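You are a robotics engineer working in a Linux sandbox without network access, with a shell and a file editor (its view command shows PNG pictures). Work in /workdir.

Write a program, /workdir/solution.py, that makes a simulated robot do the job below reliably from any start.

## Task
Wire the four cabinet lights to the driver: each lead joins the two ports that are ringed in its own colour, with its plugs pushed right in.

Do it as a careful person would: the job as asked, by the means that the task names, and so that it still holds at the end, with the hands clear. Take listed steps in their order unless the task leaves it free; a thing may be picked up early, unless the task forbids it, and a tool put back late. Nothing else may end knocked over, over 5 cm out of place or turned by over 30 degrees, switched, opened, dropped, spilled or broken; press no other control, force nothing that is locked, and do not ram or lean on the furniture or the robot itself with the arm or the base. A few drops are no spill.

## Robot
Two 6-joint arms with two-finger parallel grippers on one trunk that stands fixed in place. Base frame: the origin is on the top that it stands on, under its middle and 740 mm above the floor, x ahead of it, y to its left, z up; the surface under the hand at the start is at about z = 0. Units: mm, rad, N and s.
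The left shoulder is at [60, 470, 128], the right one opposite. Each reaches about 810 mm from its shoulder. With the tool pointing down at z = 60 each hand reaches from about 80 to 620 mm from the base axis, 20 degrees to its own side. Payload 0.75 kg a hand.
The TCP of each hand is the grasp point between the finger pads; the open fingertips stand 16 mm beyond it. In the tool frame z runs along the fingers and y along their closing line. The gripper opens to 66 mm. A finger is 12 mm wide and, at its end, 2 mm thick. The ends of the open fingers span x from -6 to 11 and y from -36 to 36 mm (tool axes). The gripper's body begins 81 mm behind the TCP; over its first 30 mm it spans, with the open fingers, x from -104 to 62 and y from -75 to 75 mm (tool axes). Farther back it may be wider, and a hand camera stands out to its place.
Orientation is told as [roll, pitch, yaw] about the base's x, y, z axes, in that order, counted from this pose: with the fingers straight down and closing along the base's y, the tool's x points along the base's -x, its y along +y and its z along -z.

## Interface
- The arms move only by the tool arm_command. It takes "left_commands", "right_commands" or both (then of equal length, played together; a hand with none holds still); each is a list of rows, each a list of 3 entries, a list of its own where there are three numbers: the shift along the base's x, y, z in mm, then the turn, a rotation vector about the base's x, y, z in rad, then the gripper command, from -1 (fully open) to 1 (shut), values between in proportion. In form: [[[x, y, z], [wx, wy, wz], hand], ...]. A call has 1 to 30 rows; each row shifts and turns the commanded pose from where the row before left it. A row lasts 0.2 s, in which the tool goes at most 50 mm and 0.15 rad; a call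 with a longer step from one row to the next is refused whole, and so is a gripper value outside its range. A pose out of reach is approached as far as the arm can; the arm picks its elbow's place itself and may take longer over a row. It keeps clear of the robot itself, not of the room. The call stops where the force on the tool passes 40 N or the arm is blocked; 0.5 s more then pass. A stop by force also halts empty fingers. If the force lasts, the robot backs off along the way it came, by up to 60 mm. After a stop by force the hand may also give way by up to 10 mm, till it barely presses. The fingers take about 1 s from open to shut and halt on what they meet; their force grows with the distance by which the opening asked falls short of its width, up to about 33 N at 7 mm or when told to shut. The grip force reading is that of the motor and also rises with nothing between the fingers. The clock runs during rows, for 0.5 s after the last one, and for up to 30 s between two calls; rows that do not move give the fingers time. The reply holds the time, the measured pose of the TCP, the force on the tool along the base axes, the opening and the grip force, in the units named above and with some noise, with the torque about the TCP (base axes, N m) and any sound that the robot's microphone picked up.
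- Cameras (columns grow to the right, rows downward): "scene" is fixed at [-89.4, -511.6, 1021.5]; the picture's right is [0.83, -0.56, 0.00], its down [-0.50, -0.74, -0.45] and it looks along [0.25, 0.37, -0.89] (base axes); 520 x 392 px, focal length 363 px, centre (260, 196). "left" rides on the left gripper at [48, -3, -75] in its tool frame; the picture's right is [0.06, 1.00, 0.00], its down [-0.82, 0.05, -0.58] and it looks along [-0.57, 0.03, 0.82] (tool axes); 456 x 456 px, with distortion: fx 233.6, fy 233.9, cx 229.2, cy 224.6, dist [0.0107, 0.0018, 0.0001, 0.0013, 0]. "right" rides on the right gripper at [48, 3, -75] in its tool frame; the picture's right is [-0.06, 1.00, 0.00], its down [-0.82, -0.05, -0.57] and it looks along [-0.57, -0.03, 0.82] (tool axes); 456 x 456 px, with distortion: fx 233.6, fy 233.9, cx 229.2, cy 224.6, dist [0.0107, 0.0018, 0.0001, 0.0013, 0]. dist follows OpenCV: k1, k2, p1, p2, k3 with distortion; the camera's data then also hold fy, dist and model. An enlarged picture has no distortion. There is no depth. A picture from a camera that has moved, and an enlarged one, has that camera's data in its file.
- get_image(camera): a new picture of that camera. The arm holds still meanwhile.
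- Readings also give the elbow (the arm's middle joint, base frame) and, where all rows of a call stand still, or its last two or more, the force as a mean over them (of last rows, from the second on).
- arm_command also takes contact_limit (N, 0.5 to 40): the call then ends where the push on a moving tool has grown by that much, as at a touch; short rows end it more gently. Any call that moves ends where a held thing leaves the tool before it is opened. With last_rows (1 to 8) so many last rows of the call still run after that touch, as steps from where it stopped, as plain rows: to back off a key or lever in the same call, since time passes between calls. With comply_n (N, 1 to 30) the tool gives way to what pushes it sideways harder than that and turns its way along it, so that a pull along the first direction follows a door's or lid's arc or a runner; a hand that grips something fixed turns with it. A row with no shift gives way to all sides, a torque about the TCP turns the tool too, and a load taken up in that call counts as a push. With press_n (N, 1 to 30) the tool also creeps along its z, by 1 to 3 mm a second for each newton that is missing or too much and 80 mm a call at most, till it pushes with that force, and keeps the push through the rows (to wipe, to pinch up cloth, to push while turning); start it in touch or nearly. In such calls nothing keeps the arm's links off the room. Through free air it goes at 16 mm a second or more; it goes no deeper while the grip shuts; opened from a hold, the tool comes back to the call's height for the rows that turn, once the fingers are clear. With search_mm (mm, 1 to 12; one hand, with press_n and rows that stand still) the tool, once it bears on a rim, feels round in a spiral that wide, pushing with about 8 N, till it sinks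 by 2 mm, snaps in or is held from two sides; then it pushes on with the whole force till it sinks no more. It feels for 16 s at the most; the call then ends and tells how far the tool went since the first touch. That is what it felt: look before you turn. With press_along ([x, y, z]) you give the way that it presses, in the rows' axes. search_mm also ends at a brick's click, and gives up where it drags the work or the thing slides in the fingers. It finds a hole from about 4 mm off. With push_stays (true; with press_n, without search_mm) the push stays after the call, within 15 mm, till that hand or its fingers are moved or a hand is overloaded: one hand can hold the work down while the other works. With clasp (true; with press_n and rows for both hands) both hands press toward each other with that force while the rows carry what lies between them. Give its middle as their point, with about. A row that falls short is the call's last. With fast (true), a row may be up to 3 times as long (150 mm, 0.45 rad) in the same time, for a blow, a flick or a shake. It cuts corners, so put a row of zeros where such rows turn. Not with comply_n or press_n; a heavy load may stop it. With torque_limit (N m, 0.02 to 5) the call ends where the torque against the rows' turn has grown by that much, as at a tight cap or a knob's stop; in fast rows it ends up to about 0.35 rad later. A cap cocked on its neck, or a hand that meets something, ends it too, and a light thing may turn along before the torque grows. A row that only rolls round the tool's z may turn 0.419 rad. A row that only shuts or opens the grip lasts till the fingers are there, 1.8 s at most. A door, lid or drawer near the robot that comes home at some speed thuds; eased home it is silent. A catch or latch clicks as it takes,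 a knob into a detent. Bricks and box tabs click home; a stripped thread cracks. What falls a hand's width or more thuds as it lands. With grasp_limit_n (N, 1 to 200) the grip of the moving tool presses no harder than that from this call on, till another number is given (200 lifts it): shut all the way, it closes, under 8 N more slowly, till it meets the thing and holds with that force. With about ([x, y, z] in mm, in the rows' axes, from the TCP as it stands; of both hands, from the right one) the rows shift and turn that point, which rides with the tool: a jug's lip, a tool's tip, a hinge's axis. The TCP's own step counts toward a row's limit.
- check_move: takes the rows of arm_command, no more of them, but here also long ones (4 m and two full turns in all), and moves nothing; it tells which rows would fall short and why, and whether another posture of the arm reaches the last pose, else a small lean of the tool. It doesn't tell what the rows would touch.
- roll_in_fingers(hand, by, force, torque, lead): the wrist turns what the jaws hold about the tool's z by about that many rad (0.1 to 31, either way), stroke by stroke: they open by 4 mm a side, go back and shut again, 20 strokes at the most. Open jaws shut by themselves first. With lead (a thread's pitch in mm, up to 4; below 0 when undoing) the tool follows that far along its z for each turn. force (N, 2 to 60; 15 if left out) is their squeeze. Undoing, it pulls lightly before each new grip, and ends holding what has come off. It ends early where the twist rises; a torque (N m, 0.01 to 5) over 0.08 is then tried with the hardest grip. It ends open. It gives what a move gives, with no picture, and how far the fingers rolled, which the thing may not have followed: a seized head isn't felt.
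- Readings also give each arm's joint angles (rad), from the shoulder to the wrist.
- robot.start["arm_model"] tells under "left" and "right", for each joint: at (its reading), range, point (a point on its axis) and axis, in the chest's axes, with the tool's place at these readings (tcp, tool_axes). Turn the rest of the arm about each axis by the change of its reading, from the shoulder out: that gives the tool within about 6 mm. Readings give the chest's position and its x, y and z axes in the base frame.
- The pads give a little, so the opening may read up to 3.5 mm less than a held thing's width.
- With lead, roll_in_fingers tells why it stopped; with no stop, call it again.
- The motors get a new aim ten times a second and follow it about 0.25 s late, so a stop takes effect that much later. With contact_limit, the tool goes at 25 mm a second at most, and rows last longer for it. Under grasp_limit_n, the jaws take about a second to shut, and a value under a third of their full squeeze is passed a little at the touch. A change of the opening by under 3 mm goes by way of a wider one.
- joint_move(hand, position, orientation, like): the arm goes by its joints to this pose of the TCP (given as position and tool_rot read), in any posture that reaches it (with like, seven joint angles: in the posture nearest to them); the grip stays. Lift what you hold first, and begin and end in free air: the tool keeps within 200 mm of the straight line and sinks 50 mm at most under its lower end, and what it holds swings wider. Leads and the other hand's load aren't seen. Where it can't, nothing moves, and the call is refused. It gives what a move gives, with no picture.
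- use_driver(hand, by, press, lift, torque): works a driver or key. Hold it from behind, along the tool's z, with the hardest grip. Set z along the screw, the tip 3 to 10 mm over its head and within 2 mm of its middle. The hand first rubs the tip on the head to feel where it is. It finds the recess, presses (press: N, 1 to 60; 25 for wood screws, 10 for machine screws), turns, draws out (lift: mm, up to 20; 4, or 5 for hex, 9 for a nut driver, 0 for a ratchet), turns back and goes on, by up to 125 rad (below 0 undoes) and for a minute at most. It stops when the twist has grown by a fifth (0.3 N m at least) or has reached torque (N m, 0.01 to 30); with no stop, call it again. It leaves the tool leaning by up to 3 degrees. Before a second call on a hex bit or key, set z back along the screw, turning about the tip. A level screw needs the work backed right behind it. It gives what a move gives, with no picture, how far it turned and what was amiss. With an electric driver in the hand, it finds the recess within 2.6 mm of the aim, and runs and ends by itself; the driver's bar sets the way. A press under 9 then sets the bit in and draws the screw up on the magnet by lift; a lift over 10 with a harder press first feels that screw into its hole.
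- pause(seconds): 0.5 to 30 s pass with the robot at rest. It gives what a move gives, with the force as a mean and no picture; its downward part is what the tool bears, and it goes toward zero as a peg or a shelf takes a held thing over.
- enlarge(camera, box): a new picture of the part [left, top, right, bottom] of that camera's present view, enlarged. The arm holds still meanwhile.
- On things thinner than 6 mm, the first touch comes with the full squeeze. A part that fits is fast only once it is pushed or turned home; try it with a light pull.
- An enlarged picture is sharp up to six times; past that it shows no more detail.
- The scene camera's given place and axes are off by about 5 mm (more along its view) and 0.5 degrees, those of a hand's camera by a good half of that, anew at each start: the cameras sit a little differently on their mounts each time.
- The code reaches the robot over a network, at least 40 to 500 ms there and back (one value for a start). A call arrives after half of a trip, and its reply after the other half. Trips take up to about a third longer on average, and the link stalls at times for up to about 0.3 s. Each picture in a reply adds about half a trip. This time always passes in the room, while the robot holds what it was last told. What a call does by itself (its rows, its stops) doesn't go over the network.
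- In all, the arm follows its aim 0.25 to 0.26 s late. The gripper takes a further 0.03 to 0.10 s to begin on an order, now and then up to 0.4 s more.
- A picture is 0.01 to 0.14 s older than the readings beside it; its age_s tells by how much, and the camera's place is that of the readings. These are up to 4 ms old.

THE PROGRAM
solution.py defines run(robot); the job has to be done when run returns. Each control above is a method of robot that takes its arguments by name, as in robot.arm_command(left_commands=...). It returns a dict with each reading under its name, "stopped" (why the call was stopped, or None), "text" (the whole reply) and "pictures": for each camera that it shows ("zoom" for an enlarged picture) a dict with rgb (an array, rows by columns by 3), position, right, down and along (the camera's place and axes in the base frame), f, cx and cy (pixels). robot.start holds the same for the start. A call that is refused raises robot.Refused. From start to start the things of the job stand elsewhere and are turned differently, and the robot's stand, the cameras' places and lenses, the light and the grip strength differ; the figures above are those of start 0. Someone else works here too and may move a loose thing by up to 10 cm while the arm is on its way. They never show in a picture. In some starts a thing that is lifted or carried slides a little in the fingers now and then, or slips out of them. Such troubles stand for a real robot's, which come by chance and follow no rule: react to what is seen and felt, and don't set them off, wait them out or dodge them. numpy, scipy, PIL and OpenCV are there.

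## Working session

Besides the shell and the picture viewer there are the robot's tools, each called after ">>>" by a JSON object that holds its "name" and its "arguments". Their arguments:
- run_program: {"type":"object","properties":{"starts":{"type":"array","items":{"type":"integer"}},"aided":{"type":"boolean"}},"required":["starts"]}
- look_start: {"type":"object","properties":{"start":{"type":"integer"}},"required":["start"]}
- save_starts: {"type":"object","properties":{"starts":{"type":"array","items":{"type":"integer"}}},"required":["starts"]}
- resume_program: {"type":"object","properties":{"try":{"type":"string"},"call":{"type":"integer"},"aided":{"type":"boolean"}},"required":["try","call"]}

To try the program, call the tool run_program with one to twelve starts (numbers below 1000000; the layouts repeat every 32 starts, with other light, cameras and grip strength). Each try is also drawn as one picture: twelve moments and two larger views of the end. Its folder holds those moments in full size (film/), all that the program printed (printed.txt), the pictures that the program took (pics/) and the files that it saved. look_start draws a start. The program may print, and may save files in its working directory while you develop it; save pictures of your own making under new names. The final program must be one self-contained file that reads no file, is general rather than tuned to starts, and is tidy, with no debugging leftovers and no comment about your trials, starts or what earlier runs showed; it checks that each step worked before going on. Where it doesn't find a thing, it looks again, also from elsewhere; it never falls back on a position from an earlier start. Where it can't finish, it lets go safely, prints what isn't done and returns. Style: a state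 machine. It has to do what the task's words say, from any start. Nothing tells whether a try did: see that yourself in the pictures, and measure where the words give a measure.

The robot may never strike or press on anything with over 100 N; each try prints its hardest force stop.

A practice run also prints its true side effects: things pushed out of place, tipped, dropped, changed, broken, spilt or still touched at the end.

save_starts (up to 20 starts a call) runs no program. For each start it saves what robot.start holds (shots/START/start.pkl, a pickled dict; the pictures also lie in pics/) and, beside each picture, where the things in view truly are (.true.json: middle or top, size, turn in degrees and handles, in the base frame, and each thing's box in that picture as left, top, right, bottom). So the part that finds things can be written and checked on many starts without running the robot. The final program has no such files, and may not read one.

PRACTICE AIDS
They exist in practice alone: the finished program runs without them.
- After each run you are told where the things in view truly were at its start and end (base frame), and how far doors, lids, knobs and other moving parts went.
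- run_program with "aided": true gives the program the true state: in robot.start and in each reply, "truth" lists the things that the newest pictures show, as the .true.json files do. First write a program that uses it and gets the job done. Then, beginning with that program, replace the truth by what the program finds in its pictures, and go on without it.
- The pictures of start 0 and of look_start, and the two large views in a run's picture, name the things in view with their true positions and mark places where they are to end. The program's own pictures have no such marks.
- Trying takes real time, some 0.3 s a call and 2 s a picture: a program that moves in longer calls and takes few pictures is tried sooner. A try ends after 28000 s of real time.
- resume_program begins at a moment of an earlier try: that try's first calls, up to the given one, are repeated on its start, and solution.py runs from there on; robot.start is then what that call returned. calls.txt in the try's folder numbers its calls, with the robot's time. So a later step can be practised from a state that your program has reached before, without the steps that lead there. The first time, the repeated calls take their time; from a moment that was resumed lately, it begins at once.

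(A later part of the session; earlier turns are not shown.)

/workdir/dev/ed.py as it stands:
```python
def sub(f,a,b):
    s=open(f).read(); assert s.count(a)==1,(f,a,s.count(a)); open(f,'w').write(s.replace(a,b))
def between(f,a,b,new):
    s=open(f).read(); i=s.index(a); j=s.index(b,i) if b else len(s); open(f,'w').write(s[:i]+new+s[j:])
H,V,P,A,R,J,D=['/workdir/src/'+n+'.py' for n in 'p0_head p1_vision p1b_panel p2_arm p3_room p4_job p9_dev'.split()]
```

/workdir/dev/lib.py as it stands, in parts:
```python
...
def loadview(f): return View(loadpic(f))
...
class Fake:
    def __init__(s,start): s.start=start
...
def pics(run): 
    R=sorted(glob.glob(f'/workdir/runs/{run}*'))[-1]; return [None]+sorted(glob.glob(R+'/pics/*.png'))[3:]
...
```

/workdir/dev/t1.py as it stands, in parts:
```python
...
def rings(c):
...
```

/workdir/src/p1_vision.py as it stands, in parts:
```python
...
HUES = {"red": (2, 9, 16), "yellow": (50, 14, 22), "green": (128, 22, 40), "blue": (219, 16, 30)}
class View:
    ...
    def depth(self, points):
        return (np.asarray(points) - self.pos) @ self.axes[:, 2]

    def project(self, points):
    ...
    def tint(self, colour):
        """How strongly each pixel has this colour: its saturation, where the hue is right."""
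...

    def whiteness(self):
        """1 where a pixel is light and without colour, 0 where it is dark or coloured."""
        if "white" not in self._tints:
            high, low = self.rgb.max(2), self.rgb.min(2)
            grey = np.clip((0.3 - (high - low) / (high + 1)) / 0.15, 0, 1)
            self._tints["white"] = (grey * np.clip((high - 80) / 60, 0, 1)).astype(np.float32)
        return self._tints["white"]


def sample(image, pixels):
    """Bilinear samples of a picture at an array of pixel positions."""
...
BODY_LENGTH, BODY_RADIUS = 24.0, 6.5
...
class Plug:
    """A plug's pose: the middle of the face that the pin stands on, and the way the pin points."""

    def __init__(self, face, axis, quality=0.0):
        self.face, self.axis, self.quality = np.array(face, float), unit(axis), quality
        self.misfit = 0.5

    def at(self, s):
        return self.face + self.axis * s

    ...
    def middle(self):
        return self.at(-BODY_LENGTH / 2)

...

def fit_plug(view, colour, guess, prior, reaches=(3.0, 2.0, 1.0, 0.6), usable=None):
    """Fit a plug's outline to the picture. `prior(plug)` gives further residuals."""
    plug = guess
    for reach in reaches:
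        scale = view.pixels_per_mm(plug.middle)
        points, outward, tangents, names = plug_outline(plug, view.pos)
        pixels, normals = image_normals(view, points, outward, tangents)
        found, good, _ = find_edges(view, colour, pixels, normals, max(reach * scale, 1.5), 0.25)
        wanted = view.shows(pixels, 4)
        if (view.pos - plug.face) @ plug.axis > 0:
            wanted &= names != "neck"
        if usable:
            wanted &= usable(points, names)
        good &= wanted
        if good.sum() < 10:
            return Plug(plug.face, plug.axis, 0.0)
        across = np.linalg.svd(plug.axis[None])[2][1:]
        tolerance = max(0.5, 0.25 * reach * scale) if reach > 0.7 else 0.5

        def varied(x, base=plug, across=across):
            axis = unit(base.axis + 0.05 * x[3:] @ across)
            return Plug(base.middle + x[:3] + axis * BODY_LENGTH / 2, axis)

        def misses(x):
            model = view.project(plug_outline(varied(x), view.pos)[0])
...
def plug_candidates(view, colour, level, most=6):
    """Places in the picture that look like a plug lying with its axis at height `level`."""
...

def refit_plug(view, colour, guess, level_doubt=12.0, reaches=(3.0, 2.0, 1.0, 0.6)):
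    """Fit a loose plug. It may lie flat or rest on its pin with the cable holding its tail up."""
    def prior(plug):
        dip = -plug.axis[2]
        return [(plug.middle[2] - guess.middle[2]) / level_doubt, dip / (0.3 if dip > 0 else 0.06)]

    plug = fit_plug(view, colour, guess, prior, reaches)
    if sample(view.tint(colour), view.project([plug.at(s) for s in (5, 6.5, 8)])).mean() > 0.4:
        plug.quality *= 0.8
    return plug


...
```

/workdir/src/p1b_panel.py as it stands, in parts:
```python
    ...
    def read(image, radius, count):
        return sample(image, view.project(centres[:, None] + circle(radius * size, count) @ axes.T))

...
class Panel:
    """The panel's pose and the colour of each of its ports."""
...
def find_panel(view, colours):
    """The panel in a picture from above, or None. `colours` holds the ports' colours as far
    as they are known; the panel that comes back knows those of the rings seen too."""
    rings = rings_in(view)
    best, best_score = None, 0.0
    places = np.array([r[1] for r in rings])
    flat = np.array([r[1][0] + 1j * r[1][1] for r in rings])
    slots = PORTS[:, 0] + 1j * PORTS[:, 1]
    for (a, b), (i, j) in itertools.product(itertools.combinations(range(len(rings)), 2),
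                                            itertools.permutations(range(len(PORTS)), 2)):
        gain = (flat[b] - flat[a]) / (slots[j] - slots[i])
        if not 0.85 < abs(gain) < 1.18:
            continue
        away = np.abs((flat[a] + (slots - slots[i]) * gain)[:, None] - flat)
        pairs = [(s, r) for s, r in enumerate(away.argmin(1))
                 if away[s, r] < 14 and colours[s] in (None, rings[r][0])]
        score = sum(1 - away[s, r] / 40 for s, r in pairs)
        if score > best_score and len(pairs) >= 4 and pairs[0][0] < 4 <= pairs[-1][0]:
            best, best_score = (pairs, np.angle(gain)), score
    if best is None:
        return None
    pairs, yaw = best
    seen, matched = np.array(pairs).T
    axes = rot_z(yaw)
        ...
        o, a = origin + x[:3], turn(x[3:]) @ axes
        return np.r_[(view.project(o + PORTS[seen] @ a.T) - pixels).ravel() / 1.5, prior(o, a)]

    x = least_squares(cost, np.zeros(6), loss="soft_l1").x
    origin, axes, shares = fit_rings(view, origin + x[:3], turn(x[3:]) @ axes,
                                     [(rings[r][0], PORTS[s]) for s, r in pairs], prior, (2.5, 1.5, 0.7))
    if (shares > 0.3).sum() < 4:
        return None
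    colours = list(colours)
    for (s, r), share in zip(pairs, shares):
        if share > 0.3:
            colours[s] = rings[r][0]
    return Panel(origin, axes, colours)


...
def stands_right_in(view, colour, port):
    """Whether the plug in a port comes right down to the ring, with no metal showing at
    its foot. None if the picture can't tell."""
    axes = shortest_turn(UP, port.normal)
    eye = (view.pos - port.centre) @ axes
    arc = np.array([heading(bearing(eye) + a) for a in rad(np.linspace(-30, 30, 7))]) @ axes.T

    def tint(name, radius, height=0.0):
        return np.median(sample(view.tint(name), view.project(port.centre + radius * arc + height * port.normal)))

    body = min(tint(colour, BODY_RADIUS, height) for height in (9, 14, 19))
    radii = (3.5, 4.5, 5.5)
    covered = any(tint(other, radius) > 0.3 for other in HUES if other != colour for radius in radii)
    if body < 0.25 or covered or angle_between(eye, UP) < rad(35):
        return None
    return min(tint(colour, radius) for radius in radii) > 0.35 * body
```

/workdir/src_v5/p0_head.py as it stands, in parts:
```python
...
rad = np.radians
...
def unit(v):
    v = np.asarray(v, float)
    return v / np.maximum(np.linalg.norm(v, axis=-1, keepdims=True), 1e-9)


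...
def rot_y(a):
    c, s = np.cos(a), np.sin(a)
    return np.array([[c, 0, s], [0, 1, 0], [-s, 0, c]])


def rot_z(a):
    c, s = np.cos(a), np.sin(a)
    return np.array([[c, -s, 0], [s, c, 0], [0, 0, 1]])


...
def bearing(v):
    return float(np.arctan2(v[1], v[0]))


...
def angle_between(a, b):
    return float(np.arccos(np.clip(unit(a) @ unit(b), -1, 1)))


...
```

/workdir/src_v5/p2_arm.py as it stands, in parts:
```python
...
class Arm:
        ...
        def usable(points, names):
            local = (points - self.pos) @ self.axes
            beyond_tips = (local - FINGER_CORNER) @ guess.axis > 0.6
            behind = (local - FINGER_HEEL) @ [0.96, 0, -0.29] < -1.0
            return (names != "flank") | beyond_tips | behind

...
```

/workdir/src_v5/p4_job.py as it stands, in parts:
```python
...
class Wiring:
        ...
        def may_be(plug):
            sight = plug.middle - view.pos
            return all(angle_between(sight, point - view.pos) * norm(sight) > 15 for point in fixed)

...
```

```bash
cd /workdir; PYTHONPATH=dev python3 - <<'E'
from ed import *
# ---- vision
sub(V,'''    def whiteness(self):''','''    def other_tint(self, colour):
        return np.max([self.tint(other) for other in HUES if other != colour], 0)

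    def whiteness(self):''')
sub(V,'''    def __init__(self, face, axis, quality=0.0):
        self.face, self.axis, self.quality = np.array(face, float), unit(axis), quality
        self.misfit = 0.5
''','''    def __init__(self, face, axis, quality=0.0):
        self.face, self.axis = np.array(face, float), unit(axis)
        self.quality, self.misfit = quality, 0.5     # the share of its outline that was seen, and how far off in mm
''')
sub(V,'''def fit_plug(view, colour, guess, prior, reaches=(3.0, 2.0, 1.0, 0.6), usable=None):
    """Fit a plug's outline to the picture. `prior(plug)` gives further residuals."""
    plug = guess
''','''def fit_plug(view, colour, guess, prior, reaches, usable=None):
    """Fit a plug's outline to the picture. `prior(plug)` gives further residuals."""
    plug = guess
''')
sub(V,'''        if usable:
            wanted &= usable(points, names)
''','''        if usable:
            wanted &= usable(points, names)
        under_cable = sample(view.other_tint(colour), pixels - scale * normals) > 0.4
        if under_cable.mean() < 0.4:
            wanted &= ~under_cable
''')
sub(V,'''    def other_tint(self, colour):
        return np.max([self.tint(other) for other in HUES if other != colour], 0)
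''','''    def other_tint(self, colour):
        if "not " + colour not in self._tints:
            self._tints["not " + colour] = np.max([self.tint(other) for other in HUES if other != colour], 0)
        return self._tints["not " + colour]
''')
between(V,'def refit_plug(',None,'''def refit_plug(view, colour, guess, dips):
    """Fit a loose plug. It may lie flat, or rest on its pin with the cable holding its tail
    up. These look much alike from above, so the fit is started from each of the `dips`."""
    def prior(plug):
        return [(plug.middle[2] - guess.middle[2]) / 12.0, plug.dip / (0.3 if plug.dip > 0 else 0.06)]

    axes = [rot_z(bearing(guess.axis)) @ rot_y(dip)[:, 0] for dip in dips]
    plug = min((fit_plug(view, colour, Plug(guess.middle + axis * BODY_LENGTH / 2, axis), prior, (3.0, 2.0, 1.0, 0.6))
                for axis in axes), key=lambda fit: fit.misfit)
    if sample(view.tint(colour), view.project([plug.at(s) for s in (5, 6.5, 8)])).mean() > 0.4:
        plug.quality *= 0.8
    return plug


def loose_plugs(view, colour, levels, may_be):
    """The loose plugs of a colour in a close picture, the best fit first."""
    guesses = [guess for level in levels for guess in plug_candidates(view, colour, level, 4) if may_be(guess)]
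    kept = []
    for plug in sorted((refit_plug(view, colour, guess, rad([0, 20])) for guess in guesses), key=lambda p: -p.quality):
        apart = [angle_between(plug.middle - view.pos, k.middle - view.pos) * view.depth(k.middle) for k in kept]
        if plug.quality > 0.5 and min(apart, default=99) > 9:
            kept.append(min(plug, refit_plug(view, colour, plug, rad([12, 36])), key=lambda fit: fit.misfit))
    return [plug for plug in kept if plug.quality > 0.6]
''')
sub(P,'''    covered = any(tint(other, radius) > 0.3 for other in HUES if other != colour for radius in radii)
''','''    covered = any(tint(other, radius) > 0.3 for other in HUES if other != colour for radius in radii)
''')
# ---- panel: colours only count when one picture settles all of them
sub(P,'''    """The panel in a picture from above, or None. `colours` holds the ports' colours as far
    as they are known; the panel that comes back knows those of the rings seen too."""
''','''    """The panel in a picture from above, or None. `colours` holds the ports' colours if they are
    known; if not, the picture has to show three rings in each row, which settles the fourth."""
''')
sub(P,'''if away[s, r] < 14 and colours[s] in (None, rings[r][0])]''','''if away[s, r] < 14 and (not colours or colours[s] == rings[r][0])]''')
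sub(P,'''    colours = list(colours)
    for (s, r), share in zip(pairs, shares):
        if share > 0.3:
            colours[s] = rings[r][0]
    return Panel(origin, axes, colours)
''','''    if not colours:
        shown, colours = {s: rings[r][0] for (s, r), share in zip(pairs, shares) if share > 0.3}, []
        for row in (range(4), range(4, 8)):
            unseen = sorted(set(HUES) - {shown.get(s) for s in row})
            if len(unseen) > 1 or len(unseen) != sum(s not in shown for s in row):
                return None
            colours += [shown.get(s) or unseen[0] for s in row]
    return Panel(origin, axes, colours)
''')
E
cat > dev/t29.py <<'E'
exec(open('/workdir/dev/lib.py').read())
P=pics('024_start5')
for k,z in ((176,20),(177,20),(181,20),(182,20),(193,20),(194,20),(197,20),(198,20),(199,20),(203,20),(204,20)):
    v=loadview(P[k]); t=time.time(); r=loose_plugs(v,'red',(z,),lambda p:True); print(k,r,['%.2f'%p.misfit for p in r],'%.1fs'%(time.time()-t))
P=pics('024_start3')
for k in range(2,6):
    v=loadview(P[k]); r=loose_plugs(v,'green',(9,40),lambda p:True); print(k,r,['%.2f'%p.misfit for p in r])
for s in (13,3,8):
  P=pics('024_start%d'%s)
  for k in range(7,16):
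    if 'zoom' in P[k]: continue
    r=find_panel(loadview(P[k]),None); print(s,k,r and (r.origin,''.join(c[0] for c in r.colours)),end='; ')
  print()
E
python3 dev/t29.py
```

```text
176 [] [] 1.3s
177 [Plug([305.58 131.58  20.5 ] brg 62 dip -2 q0.96)] ['0.14'] 1.6s
181 [] [] 1.3s
182 [] [] 2.0s
193 [] [] 1.5s
194 [Plug([ 311.19 -143.21  -30.68] brg -39 dip -0 q0.78), Plug([257.    -9.77 -11.55] brg -99 dip -3 q0.62)] ['0.34', '0.40'] 2.4s
197 [Plug([303.39 121.2   18.05] brg 59 dip 32 q1.00)] ['0.04'] 1.2s
198 [] [] 1.2s
199 [Plug([304.46 130.61  21.27] brg 60 dip -1 q0.95)] ['0.14'] 2.2s
203 [] [] 1.6s
204 [Plug([302.29 129.58  11.39] brg 61 dip 31 q0.98), Plug([334.29 -58.93  -3.11] brg -40 dip 45 q0.65)] ['0.08', '0.31'] 2.1s
2 [] []
3 [] []
4 [] []
5 [] []
   panel None
13 9 None;    panel (array([253.69,  89.04,   1.  ]), -76, 'yrbgrygb')
13 10 (array([253.69,  89.04,   1.  ]), 'yrbgrygb');    panel (array([251.03,  90.51,   0.91]), -76, 'yrbgrygb')
13 11 (array([251.03,  90.51,   0.91]), 'yrbgrygb');    panel None
13 12 None;    panel (array([253.7 ,  89.16,   1.15]), -76, 'yrbgrygb')
13 13 (array([253.7 ,  89.16,   1.15]), 'yrbgrygb');    panel (array([251.01,  90.66,   0.63]), -76, 'yrbgrygb')
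13 14 (array([251.01,  90.66,   0.63]), 'yrbgrygb');    panel None
13 15 None; 
   panel (array([260.8 ,  22.59,   7.97]), -94, 'yrbgrygb')
3 8 (array([260.8 ,  22.59,   7.97]), 'yrbgrygb');    panel (array([259.58,  27.2 ,  -7.23]), -93, 'yrbgrygb')
3 9 (array([259.58,  27.2 ,  -7.23]), 'yrbgrygb');    panel None
3 10 None;    panel None
3 15 None; 
   panel (array([281.94,  18.8 ,  -2.21]), -92, 'yrbgrygb')
8 9 (array([281.94,  18.8 ,  -2.21]), 'yrbgrygb');    panel (array([281.84,  18.59,   6.04]), -93, 'yrbgrygb')
8 10 (array([281.84,  18.59,   6.04]), 'yrbgrygb');    panel (array([276.55,  17.47,   2.22]), -94, 'yrbgrygb')
8 11 (array([276.55,  17.47,   2.22]), 'yrbgrygb');    panel (array([277.49,  17.92,   1.02]), -94, 'yrbgrygb')
8 12 (array([277.49,  17.92,   1.02]), 'yrbgrygb');    panel None
8 13 None; 
```

```bash
cd /workdir; cat > dev/t30.py <<'E'
exec(open('/workdir/dev/lib.py').read())
import re
rows=[]
for R in sorted(glob.glob('/workdir/runs/024_*')):
    L=open(R+'/printed.txt').read().split('\n'); P=[None]+sorted(glob.glob(R+'/pics/*.png'))[3:]
    heads=[(i,re.match(r'== (\w+) t(\d+) pic(\d+) (\w+) (\w+) (\w+)',l)) for i,l in enumerate(L) if l.startswith('== ')]; n=0
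    for (i,m),(j,m2) in zip(heads,heads[1:]):
        if m[1]=='find' and m2[1]=='approach' and n<9:
            n+=1; f=P[int(m2[3])]; v=loadview(f); sp=[l for l in L[i:j] if 'spot' in l][-1]
            faces=[np.array([float(x) for x in a.split()]) for a in re.findall(r'Plug\(\[(.*?)\]',sp)]
            for p in loose_plugs(v,m[5],(9.,40.),lambda p:True):
                d=min(angle_between(p.face-v.pos,q-v.pos)*300 for q in faces); rows.append((d<8,p.quality,p.misfit,R[-7:],m2[3],m[5]))
T=np.array([r[1:3] for r in rows if r[0]]); print(len(T),'true q',np.percentile(T[:,0],[0,5,25,50]),'misfit',np.percentile(T[:,1],[50,75,95,100]))
for r in rows:
    if (not r[0] and r[1]>0.7) or (r[0] and r[2]>0.18): print(r[0],'%.2f %.2f'%r[1:3],*r[3:])
E
time python3 dev/t30.py
```

```text
137 true q [0.72 0.81 0.96 1.  ] misfit [0.06 0.08 0.13 0.2 ]
False 0.73 0.12 _start1 138 yellow
True 0.76 0.20 start10 112 yellow
False 0.76 0.18 _start3 64 green
real	2m37.970s
user	2m37.872s
sys	0m0.199s
```

```bash
cd /workdir; ls; wc -l src/*; cat dev/build.sh; cat dev/ed.py; cat src/p0_head*
```

```text
__pycache__
dev
pics
runs
shots
solution.py
src
src_old
src_v2
src_v3
src_v4
src_v5
start0
view
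   73 src/p0_head.py
  327 src/p1_vision.py
  214 src/p1b_panel.py
  238 src/p2_arm.py
  130 src/p3_room.py
  624 src/p4_job.py
   53 src/p9_dev.py
 1659 total
#!/bin/bash
cd /workdir; if [ "$1" = final ]; then cat src/p[0-8]*.py > solution.py; else cat src/p*.py $1 > solution.py; fi; python3 -m py_compile solution.py && wc -l solution.py
def sub(f,a,b):
    s=open(f).read(); assert s.count(a)==1,(f,a,s.count(a)); open(f,'w').write(s.replace(a,b))
def between(f,a,b,new):
    s=open(f).read(); i=s.index(a); j=s.index(b,i) if b else len(s); open(f,'w').write(s[:i]+new+s[j:])
H,V,P,A,R,J,D=['/workdir/src/'+n+'.py' for n in 'p0_head p1_vision p1b_panel p2_arm p3_room p4_job p9_dev'.split()]
import itertools
import re

import cv2
import numpy as np
from scipy.optimize import least_squares
from scipy.spatial.transform import Rotation

UP = np.array([0.0, 0.0, 1.0])
rad = np.radians


class Trouble(Exception):
    """A step didn't work."""


# ---------------------------------------------------------------- geometry

def unit(v):
    v = np.asarray(v, float)
    return v / np.maximum(np.linalg.norm(v, axis=-1, keepdims=True), 1e-9)


def norm(v):
    return float(np.linalg.norm(v))


def turn(rotvec):
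    return Rotation.from_rotvec(rotvec).as_matrix()


def rotvec_of(matrix):
    return Rotation.from_matrix(matrix).as_rotvec()


def rot_y(a):
    c, s = np.cos(a), np.sin(a)
    return np.array([[c, 0, s], [0, 1, 0], [-s, 0, c]])


def rot_z(a):
    c, s = np.cos(a), np.sin(a)
    return np.array([[c, -s, 0], [s, c, 0], [0, 0, 1]])


def heading(a):
    return np.array([np.cos(a), np.sin(a), 0.0])


def bearing(v):
    return float(np.arctan2(v[1], v[0]))


def wrap(a):
    return (a + np.pi) % (2 * np.pi) - np.pi


def angle_between(a, b):
    return float(np.arccos(np.clip(unit(a) @ unit(b), -1, 1)))


def shortest_turn(a, b):
    """The least rotation that takes direction a to direction b."""
    return turn(unit(np.cross(a, b)) * angle_between(a, b))


FINGERS_DOWN = np.diag([-1.0, 1.0, -1.0])


def leaning(azimuth, lean):
    """Tool axes with the camera's side towards `azimuth`; a lean above 0 lowers that side."""
    return rot_z(azimuth + np.pi) @ rot_y(-lean) @ FINGERS_DOWN
```

```bash
cd /workdir; cat src/p1_vision*
```

```text
# ---------------------------------------------------------------- pictures

HUES = {"red": (2, 9, 16), "yellow": (50, 14, 22), "green": (128, 22, 40), "blue": (219, 16, 30)}


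class View:
    """A picture with its camera, placed in the base frame as the arm reads it."""

    def __init__(self, picture):
        self.rgb = cv2.GaussianBlur(np.asarray(picture["rgb"], np.float32), (0, 0), 0.7)
        self.pos = np.array(picture["position"], float)
        axes = np.stack([picture["right"], picture["down"], picture["along"]], 1)
        self.axes = Rotation.from_matrix(axes).as_matrix()
        self.focal = np.array([picture["f"], picture.get("fy", picture["f"])], float)
        self.centre = np.array([picture["cx"], picture["cy"]], float) - 0.5
        self.dist = np.array(picture.get("dist", np.zeros(5)), float)
        self.size = np.array(self.rgb.shape[1::-1])
        self._tints = {}

    def depth(self, points):
        return (np.asarray(points) - self.pos) @ self.axes[:, 2]

    def project(self, points):
        local = (np.asarray(points, float) - self.pos) @ self.axes
        xy = np.clip(local[..., :2] / np.maximum(local[..., 2:], 1.0), -2, 2)
        if self.dist.any():
            k1, k2, p1, p2, k3 = self.dist
            x, y = xy[..., 0], xy[..., 1]
            r2 = np.minimum(x * x + y * y, 2.5)
            gain = 1 + r2 * (k1 + r2 * (k2 + r2 * k3))
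            xy = np.stack([x * gain + 2 * p1 * x * y + p2 * (r2 + 2 * x * x),
                           y * gain + p1 * (r2 + 2 * y * y) + 2 * p2 * x * y], -1)
        return xy * self.focal + self.centre

    def rays(self, pixels):
        xy = (np.asarray(pixels, float).reshape(-1, 1, 2) - self.centre) / self.focal
        xy = cv2.undistortPoints(xy, np.eye(3), self.dist)[:, 0]
        return np.c_[xy, np.ones(len(xy))] @ self.axes.T

    def on_level(self, pixels, z):
        rays = self.rays(pixels)
        return self.pos + rays * ((z - self.pos[2]) / np.minimum(rays[:, 2:], -1e-3))

    def shows(self, pixels, margin=2):
        return ((pixels >= margin) & (pixels <= self.size - 1 - margin)).all(-1)

    def pixels_per_mm(self, point):
        return self.focal[0] / max(float(self.depth(point)), 20.0)

    def tint(self, colour):
        """How strongly each pixel has this colour: its saturation, where the hue is right."""
        if colour not in self._tints:
            hue, full, none = HUES[colour]
            hsv = cv2.cvtColor(self.rgb / 255, cv2.COLOR_RGB2HSV)
            off = np.abs((hsv[..., 0] - hue + 180) % 360 - 180)
            gate = np.clip((none - off) / (none - full), 0, 1)
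            lit = np.clip((hsv[..., 2] - 0.07) / 0.1, 0, 1)
            self._tints[colour] = (hsv[..., 1] * gate * lit).astype(np.float32)
        return self._tints[colour]

    def other_tint(self, colour):
        if "not " + colour not in self._tints:
            self._tints["not " + colour] = np.max([self.tint(other) for other in HUES if other != colour], 0)
        return self._tints["not " + colour]

    def whiteness(self):
        """1 where a pixel is light and without colour, 0 where it is dark or coloured."""
        if "white" not in self._tints:
            high, low = self.rgb.max(2), self.rgb.min(2)
            grey = np.clip((0.3 - (high - low) / (high + 1)) / 0.15, 0, 1)
            self._tints["white"] = (grey * np.clip((high - 80) / 60, 0, 1)).astype(np.float32)
        return self._tints["white"]


def sample(image, pixels):
    """Bilinear samples of a picture at an array of pixel positions."""
    shape = pixels.shape[:-1]
    flat = pixels.reshape(-1, 2).astype(np.float32)
    rows = -(-len(flat) // 1024)
    grid = np.zeros((rows * 1024, 2), np.float32)
    grid[:len(flat)] = flat
    out = cv2.remap(image, grid.reshape(rows, 1024, 2), None, cv2.INTER_LINEAR,
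                    borderMode=cv2.BORDER_REPLICATE)
    return out.reshape((-1,) + image.shape[2:])[:len(flat)].reshape(shape + image.shape[2:])


def find_edges(view, colour, pixels, normals, reach, least_tint):
    """Along each outward normal, where the colour ends. Gives the places, whether each is
    a clear edge, and the colour just outside it."""
    step, half = 0.5, 6
    n = int(np.ceil(reach / step))
    along = np.arange(-n - half, n + half + 1) * step
    track = pixels[:, None] + normals[:, None] * along[None, :, None]
    tint = sample(view.tint(colour), track)
    total = np.concatenate([np.zeros((len(pixels), 1)), np.cumsum(tint, 1)], 1)
    mid = np.arange(half, half + 2 * n + 1)
    inside = (total[:, mid] - total[:, mid - half]) / half
    outside = (total[:, mid + half + 1] - total[:, mid + 1]) / half
    fall = inside - outside
    best = np.argmax(fall * (1 - 0.35 * (along[mid] / max(reach, 1)) ** 2), 1)
    index = np.arange(len(pixels))
    coarse = along[mid][best]
    good = (fall[index, best] > min(0.09, 0.6 * least_tint)) & (inside[index, best] > least_tint)

    # The edge itself lies where a pixel is an even mixture of the two sides.
    fine = np.arange(-8, 9) * step
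    rgb = sample(view.rgb, pixels[:, None] + normals[:, None] * (coarse[:, None] + fine)[..., None])
    inner, outer = rgb[:, :3].mean(1), rgb[:, -3:].mean(1)
    across = inner - outer
    share = np.einsum("ijk,ik->ij", rgb - outer[:, None], across) / ((across ** 2).sum(1)[:, None] + 1)
    shift = np.clip(share[:, 2:-2], 0, 1).sum(1) * step - 6.5 * step
    found = pixels + normals * (coarse + np.clip(shift, -2, 2))[:, None]
    return found, good & view.shows(found, 4), outer


def image_normals(view, points, outward, tangents):
    """Unit normals in the picture of a curve in space, on the side of `outward`."""
    base = view.project(points)
    along = unit(view.project(points + 0.1 * tangents) - base)
    normals = np.stack([along[:, 1], -along[:, 0]], 1)
    side = np.sign(((view.project(points + 0.1 * outward) - base) * normals).sum(1))
    return base, normals * side[:, None]


# ---------------------------------------------------------------- plugs

PIN_LENGTH, PIN_RADIUS = 9.5, 2.75
BODY_LENGTH, BODY_RADIUS = 24.0, 6.5
SLEEVE_LENGTH, SLEEVE_RADII = 10.0, (4.4, 2.7)


class Plug:
    """A plug's pose: the middle of the face that the pin stands on, and the way the pin points."""

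    def __init__(self, face, axis, quality=0.0):
        self.face, self.axis = np.array(face, float), unit(axis)
        self.quality, self.misfit = quality, 0.5     # the share of its outline that was seen, and how far off in mm

    def at(self, s):
        return self.face + self.axis * s

    @property
    def tip(self):
        return self.at(PIN_LENGTH)

    @property
    def middle(self):
        return self.at(-BODY_LENGTH / 2)

    @property
    def tail(self):
        return self.at(-BODY_LENGTH - SLEEVE_LENGTH)

    @property
    def dip(self):
        """The angle by which the pin points below the level."""
        return float(np.arcsin(-self.axis[2]))

    @property
    def slant(self):
        """Of a plug in the tool frame: its angle to the tool's x."""
        return float(np.arctan2(self.axis[2], self.axis[0]))

    @property
    def bottom(self):
        rim = BODY_RADIUS * np.cos(self.dip)
        return min(self.tip[2] - 0.3 * rim, self.face[2] - rim, self.at(-BODY_LENGTH)[2] - rim)

    def moved(self, axes, shift):
        return Plug(axes @ self.face + shift, axes @ self.axis, self.quality)


def plug_outline(plug, eye):
    """Points of the coloured part's outline seen from `eye`, with their outward
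    directions, tangents and the name of the stretch that each belongs to."""
    a = plug.axis
    offset = eye - plug.face
    ahead = offset @ a
    near = offset - ahead * a
    distance = max(norm(near), 2 * BODY_RADIUS)
    near = unit(near)
    side = np.cross(a, near)
    parts = []

    def flank(name, s, r):
        for sign in (1, -1):
            k = (r / distance)[:, None]
            out = k * near + sign * np.sqrt(1 - k * k) * side
            parts.append((plug.face + s[:, None] * a + r[:, None] * out, out, np.tile(a, (len(s), 1)), name))

    def rim(name, s, t, sign, way):
        t = t[:, None] / BODY_RADIUS
        c = np.sqrt(1 - t * t)
        points = plug.at(s) + BODY_RADIUS * (sign * c * near + t * side)
        parts.append((points, np.tile(way * a, (len(t), 1)), c * side - sign * t * near, name))

    flank("flank", np.linspace(-1, -23, 23), np.full(23, BODY_RADIUS))
    s = np.linspace(0.3, 0.9, 6)
    flank("sleeve", -BODY_LENGTH - s * SLEEVE_LENGTH, SLEEVE_RADII[0] + s * np.diff(SLEEVE_RADII))
    t = np.array([3.4, 3.9, 4.4, 4.9, 5.3, 5.7])
    rim("front", 0.0, np.r_[t, -t], 1 if ahead < 0 else -1, 1)
    rim("neck", 0.0, np.linspace(-2.6, 2.6, 7), 1, 1)
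    t = np.array([5.2, 5.5, 5.8])
    rim("rear", -BODY_LENGTH, np.r_[t, -t], 1 if ahead > -BODY_LENGTH else -1, -1)
    names = np.concatenate([[p[3]] * len(p[0]) for p in parts])
    return [np.concatenate([p[k] for p in parts]) for k in range(3)] + [names]


def fit_plug(view, colour, guess, prior, reaches, usable=None):
    """Fit a plug's outline to the picture. `prior(plug)` gives further residuals."""
    plug = guess
    for reach in reaches:
        scale = view.pixels_per_mm(plug.middle)
        points, outward, tangents, names = plug_outline(plug, view.pos)
        pixels, normals = image_normals(view, points, outward, tangents)
        found, good, _ = find_edges(view, colour, pixels, normals, max(reach * scale, 1.5), 0.25)
        wanted = view.shows(pixels, 4)
        if (view.pos - plug.face) @ plug.axis > 0:
            wanted &= names != "neck"
        if usable:
            wanted &= usable(points, names)
        under_cable = sample(view.other_tint(colour), pixels - scale * normals) > 0.4
        if under_cable.mean() < 0.4:
            wanted &= ~under_cable
        good &= wanted
        if good.sum() < 10:
            return Plug(plug.face, plug.axis, 0.0)
        across = np.linalg.svd(plug.axis[None])[2][1:]
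        tolerance = max(0.5, 0.25 * reach * scale) if reach > 0.7 else 0.5

        def varied(x, base=plug, across=across):
            axis = unit(base.axis + 0.05 * x[3:] @ across)
            return Plug(base.middle + x[:3] + axis * BODY_LENGTH / 2, axis)

        def misses(x):
            model = view.project(plug_outline(varied(x), view.pos)[0])
            return ((model - found) * normals).sum(1)

        def cost(x):
            miss = misses(x)[good] / tolerance
            return np.r_[np.sign(miss) * np.sqrt(np.log1p(miss ** 2)), prior(varied(x))]

        x = least_squares(cost, np.zeros(5), method="lm", max_nfev=90).x
        close = good & (np.abs(misses(x)) < max(1.0, 0.25 * scale))
        plug = varied(x)
        parts = [wanted & np.isin(names, part) for part in (["flank"], ["sleeve"], ["front", "neck"], ["rear"])]
        plug.quality = np.mean([close[part].mean() for part in parts if part.any()])
        plug.misfit = np.mean(np.where(good, np.minimum(np.abs(misses(x)) / scale, 0.5), 0.5)[wanted])
    return plug


def patch(s_range, t_values, count):
    s, t = np.meshgrid(np.linspace(*s_range, count), t_values)
    return np.stack([s.ravel(), t.ravel()], 1)


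PLUG_PATCHES = {
    "front": patch((-11, -2), (-4.5, -2, 2, 4.5), 3),
    "back": patch((-22, -13), (-4.5, -2, 2, 4.5), 3),
    "sleeve": patch((-32, -26), (-1, 1), 3),
    "pin": patch((3, 7), (-1, 1), 3),
    "left": patch((-22, -2), (9, 10.5), 5),
    "right": patch((-22, -2), (-9, -10.5), 5),
    "waist": patch((-34, -28), (-6.5, 6.5), 3),
}


def plug_candidates(view, colour, level, most=6):
    """Places in the picture that look like a plug lying with its axis at height `level`."""
    tint = view.tint(colour)
    rows, columns = np.nonzero(cv2.erode(tint, np.ones((3, 3), np.uint8)) > 0.3)
    if not len(rows):
        return []
    spots = view.on_level(np.c_[columns, rows], level)
    spots = spots[np.linalg.norm(spots - view.pos, axis=1) < 650]
    spots = np.unique(np.round(spots / [2, 2, 1]), axis=0) * [2, 2, 1]
    if not len(spots):
        return []
    circle = np.array([4.2 * heading(a) for a in np.arange(8) * np.pi / 4])
    thick = np.sort(sample(tint, view.project(spots[:, None] + circle)), 1)[:, 1]
    spots = spots[np.argsort(-thick)[:min(int((thick > 0.27).sum()), 2500)]]
    if not len(spots):
        return []

    yaws = np.arange(36) * np.pi / 18
    scores = np.zeros((len(spots), len(yaws)))
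    for k, yaw in enumerate(yaws):
        frame = np.stack([heading(yaw), heading(yaw + np.pi / 2)])
        mean = {name: sample(tint, view.project(spots[:, None] + (points + [12, 0]) @ frame)).mean(1)
                for name, points in PLUG_PATCHES.items()}
        body = np.minimum(np.minimum(mean["front"], mean["back"]), mean["sleeve"] * 1.3)
        around = 0.4 * mean["pin"] + 0.2 * (mean["left"] + mean["right"] + mean["waist"])
        scores[:, k] = body - around
    best = scores.max(1)
    found = []
    while len(found) < most and best.max() > 0.12:
        i = int(np.argmax(best))
        axis = heading(yaws[np.argmax(scores[i])])
        found.append(Plug(spots[i] + 12 * axis, axis, best[i]))
        best[np.linalg.norm(spots - spots[i], axis=1) < 11] = 0
    return found


def refit_plug(view, colour, guess, dips):
    """Fit a loose plug. It may lie flat, or rest on its pin with the cable holding its tail
    up. These look much alike from above, so the fit is started from each of the `dips`."""
    def prior(plug):
        return [(plug.middle[2] - guess.middle[2]) / 12.0, plug.dip / (0.3 if plug.dip > 0 else 0.06)]

    axes = [rot_z(bearing(guess.axis)) @ rot_y(dip)[:, 0] for dip in dips]
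    plug = min((fit_plug(view, colour, Plug(guess.middle + axis * BODY_LENGTH / 2, axis), prior, (3.0, 2.0, 1.0, 0.6))
                for axis in axes), key=lambda fit: fit.misfit)
    if sample(view.tint(colour), view.project([plug.at(s) for s in (5, 6.5, 8)])).mean() > 0.4:
        plug.quality *= 0.8
    return plug


def loose_plugs(view, colour, levels, may_be):
    """The loose plugs of a colour in a close picture, the best fit first."""
    guesses = [guess for level in levels for guess in plug_candidates(view, colour, level, 4) if may_be(guess)]
    kept = []
    for plug in sorted((refit_plug(view, colour, guess, rad([0, 20])) for guess in guesses), key=lambda p: -p.quality):
        apart = [angle_between(plug.middle - view.pos, k.middle - view.pos) * view.depth(k.middle) for k in kept]
        if plug.quality > 0.5 and min(apart, default=99) > 9:
            kept.append(min(plug, refit_plug(view, colour, plug, rad([12, 36])), key=lambda fit: fit.misfit))
    return [plug for plug in kept if plug.quality > 0.6]
```

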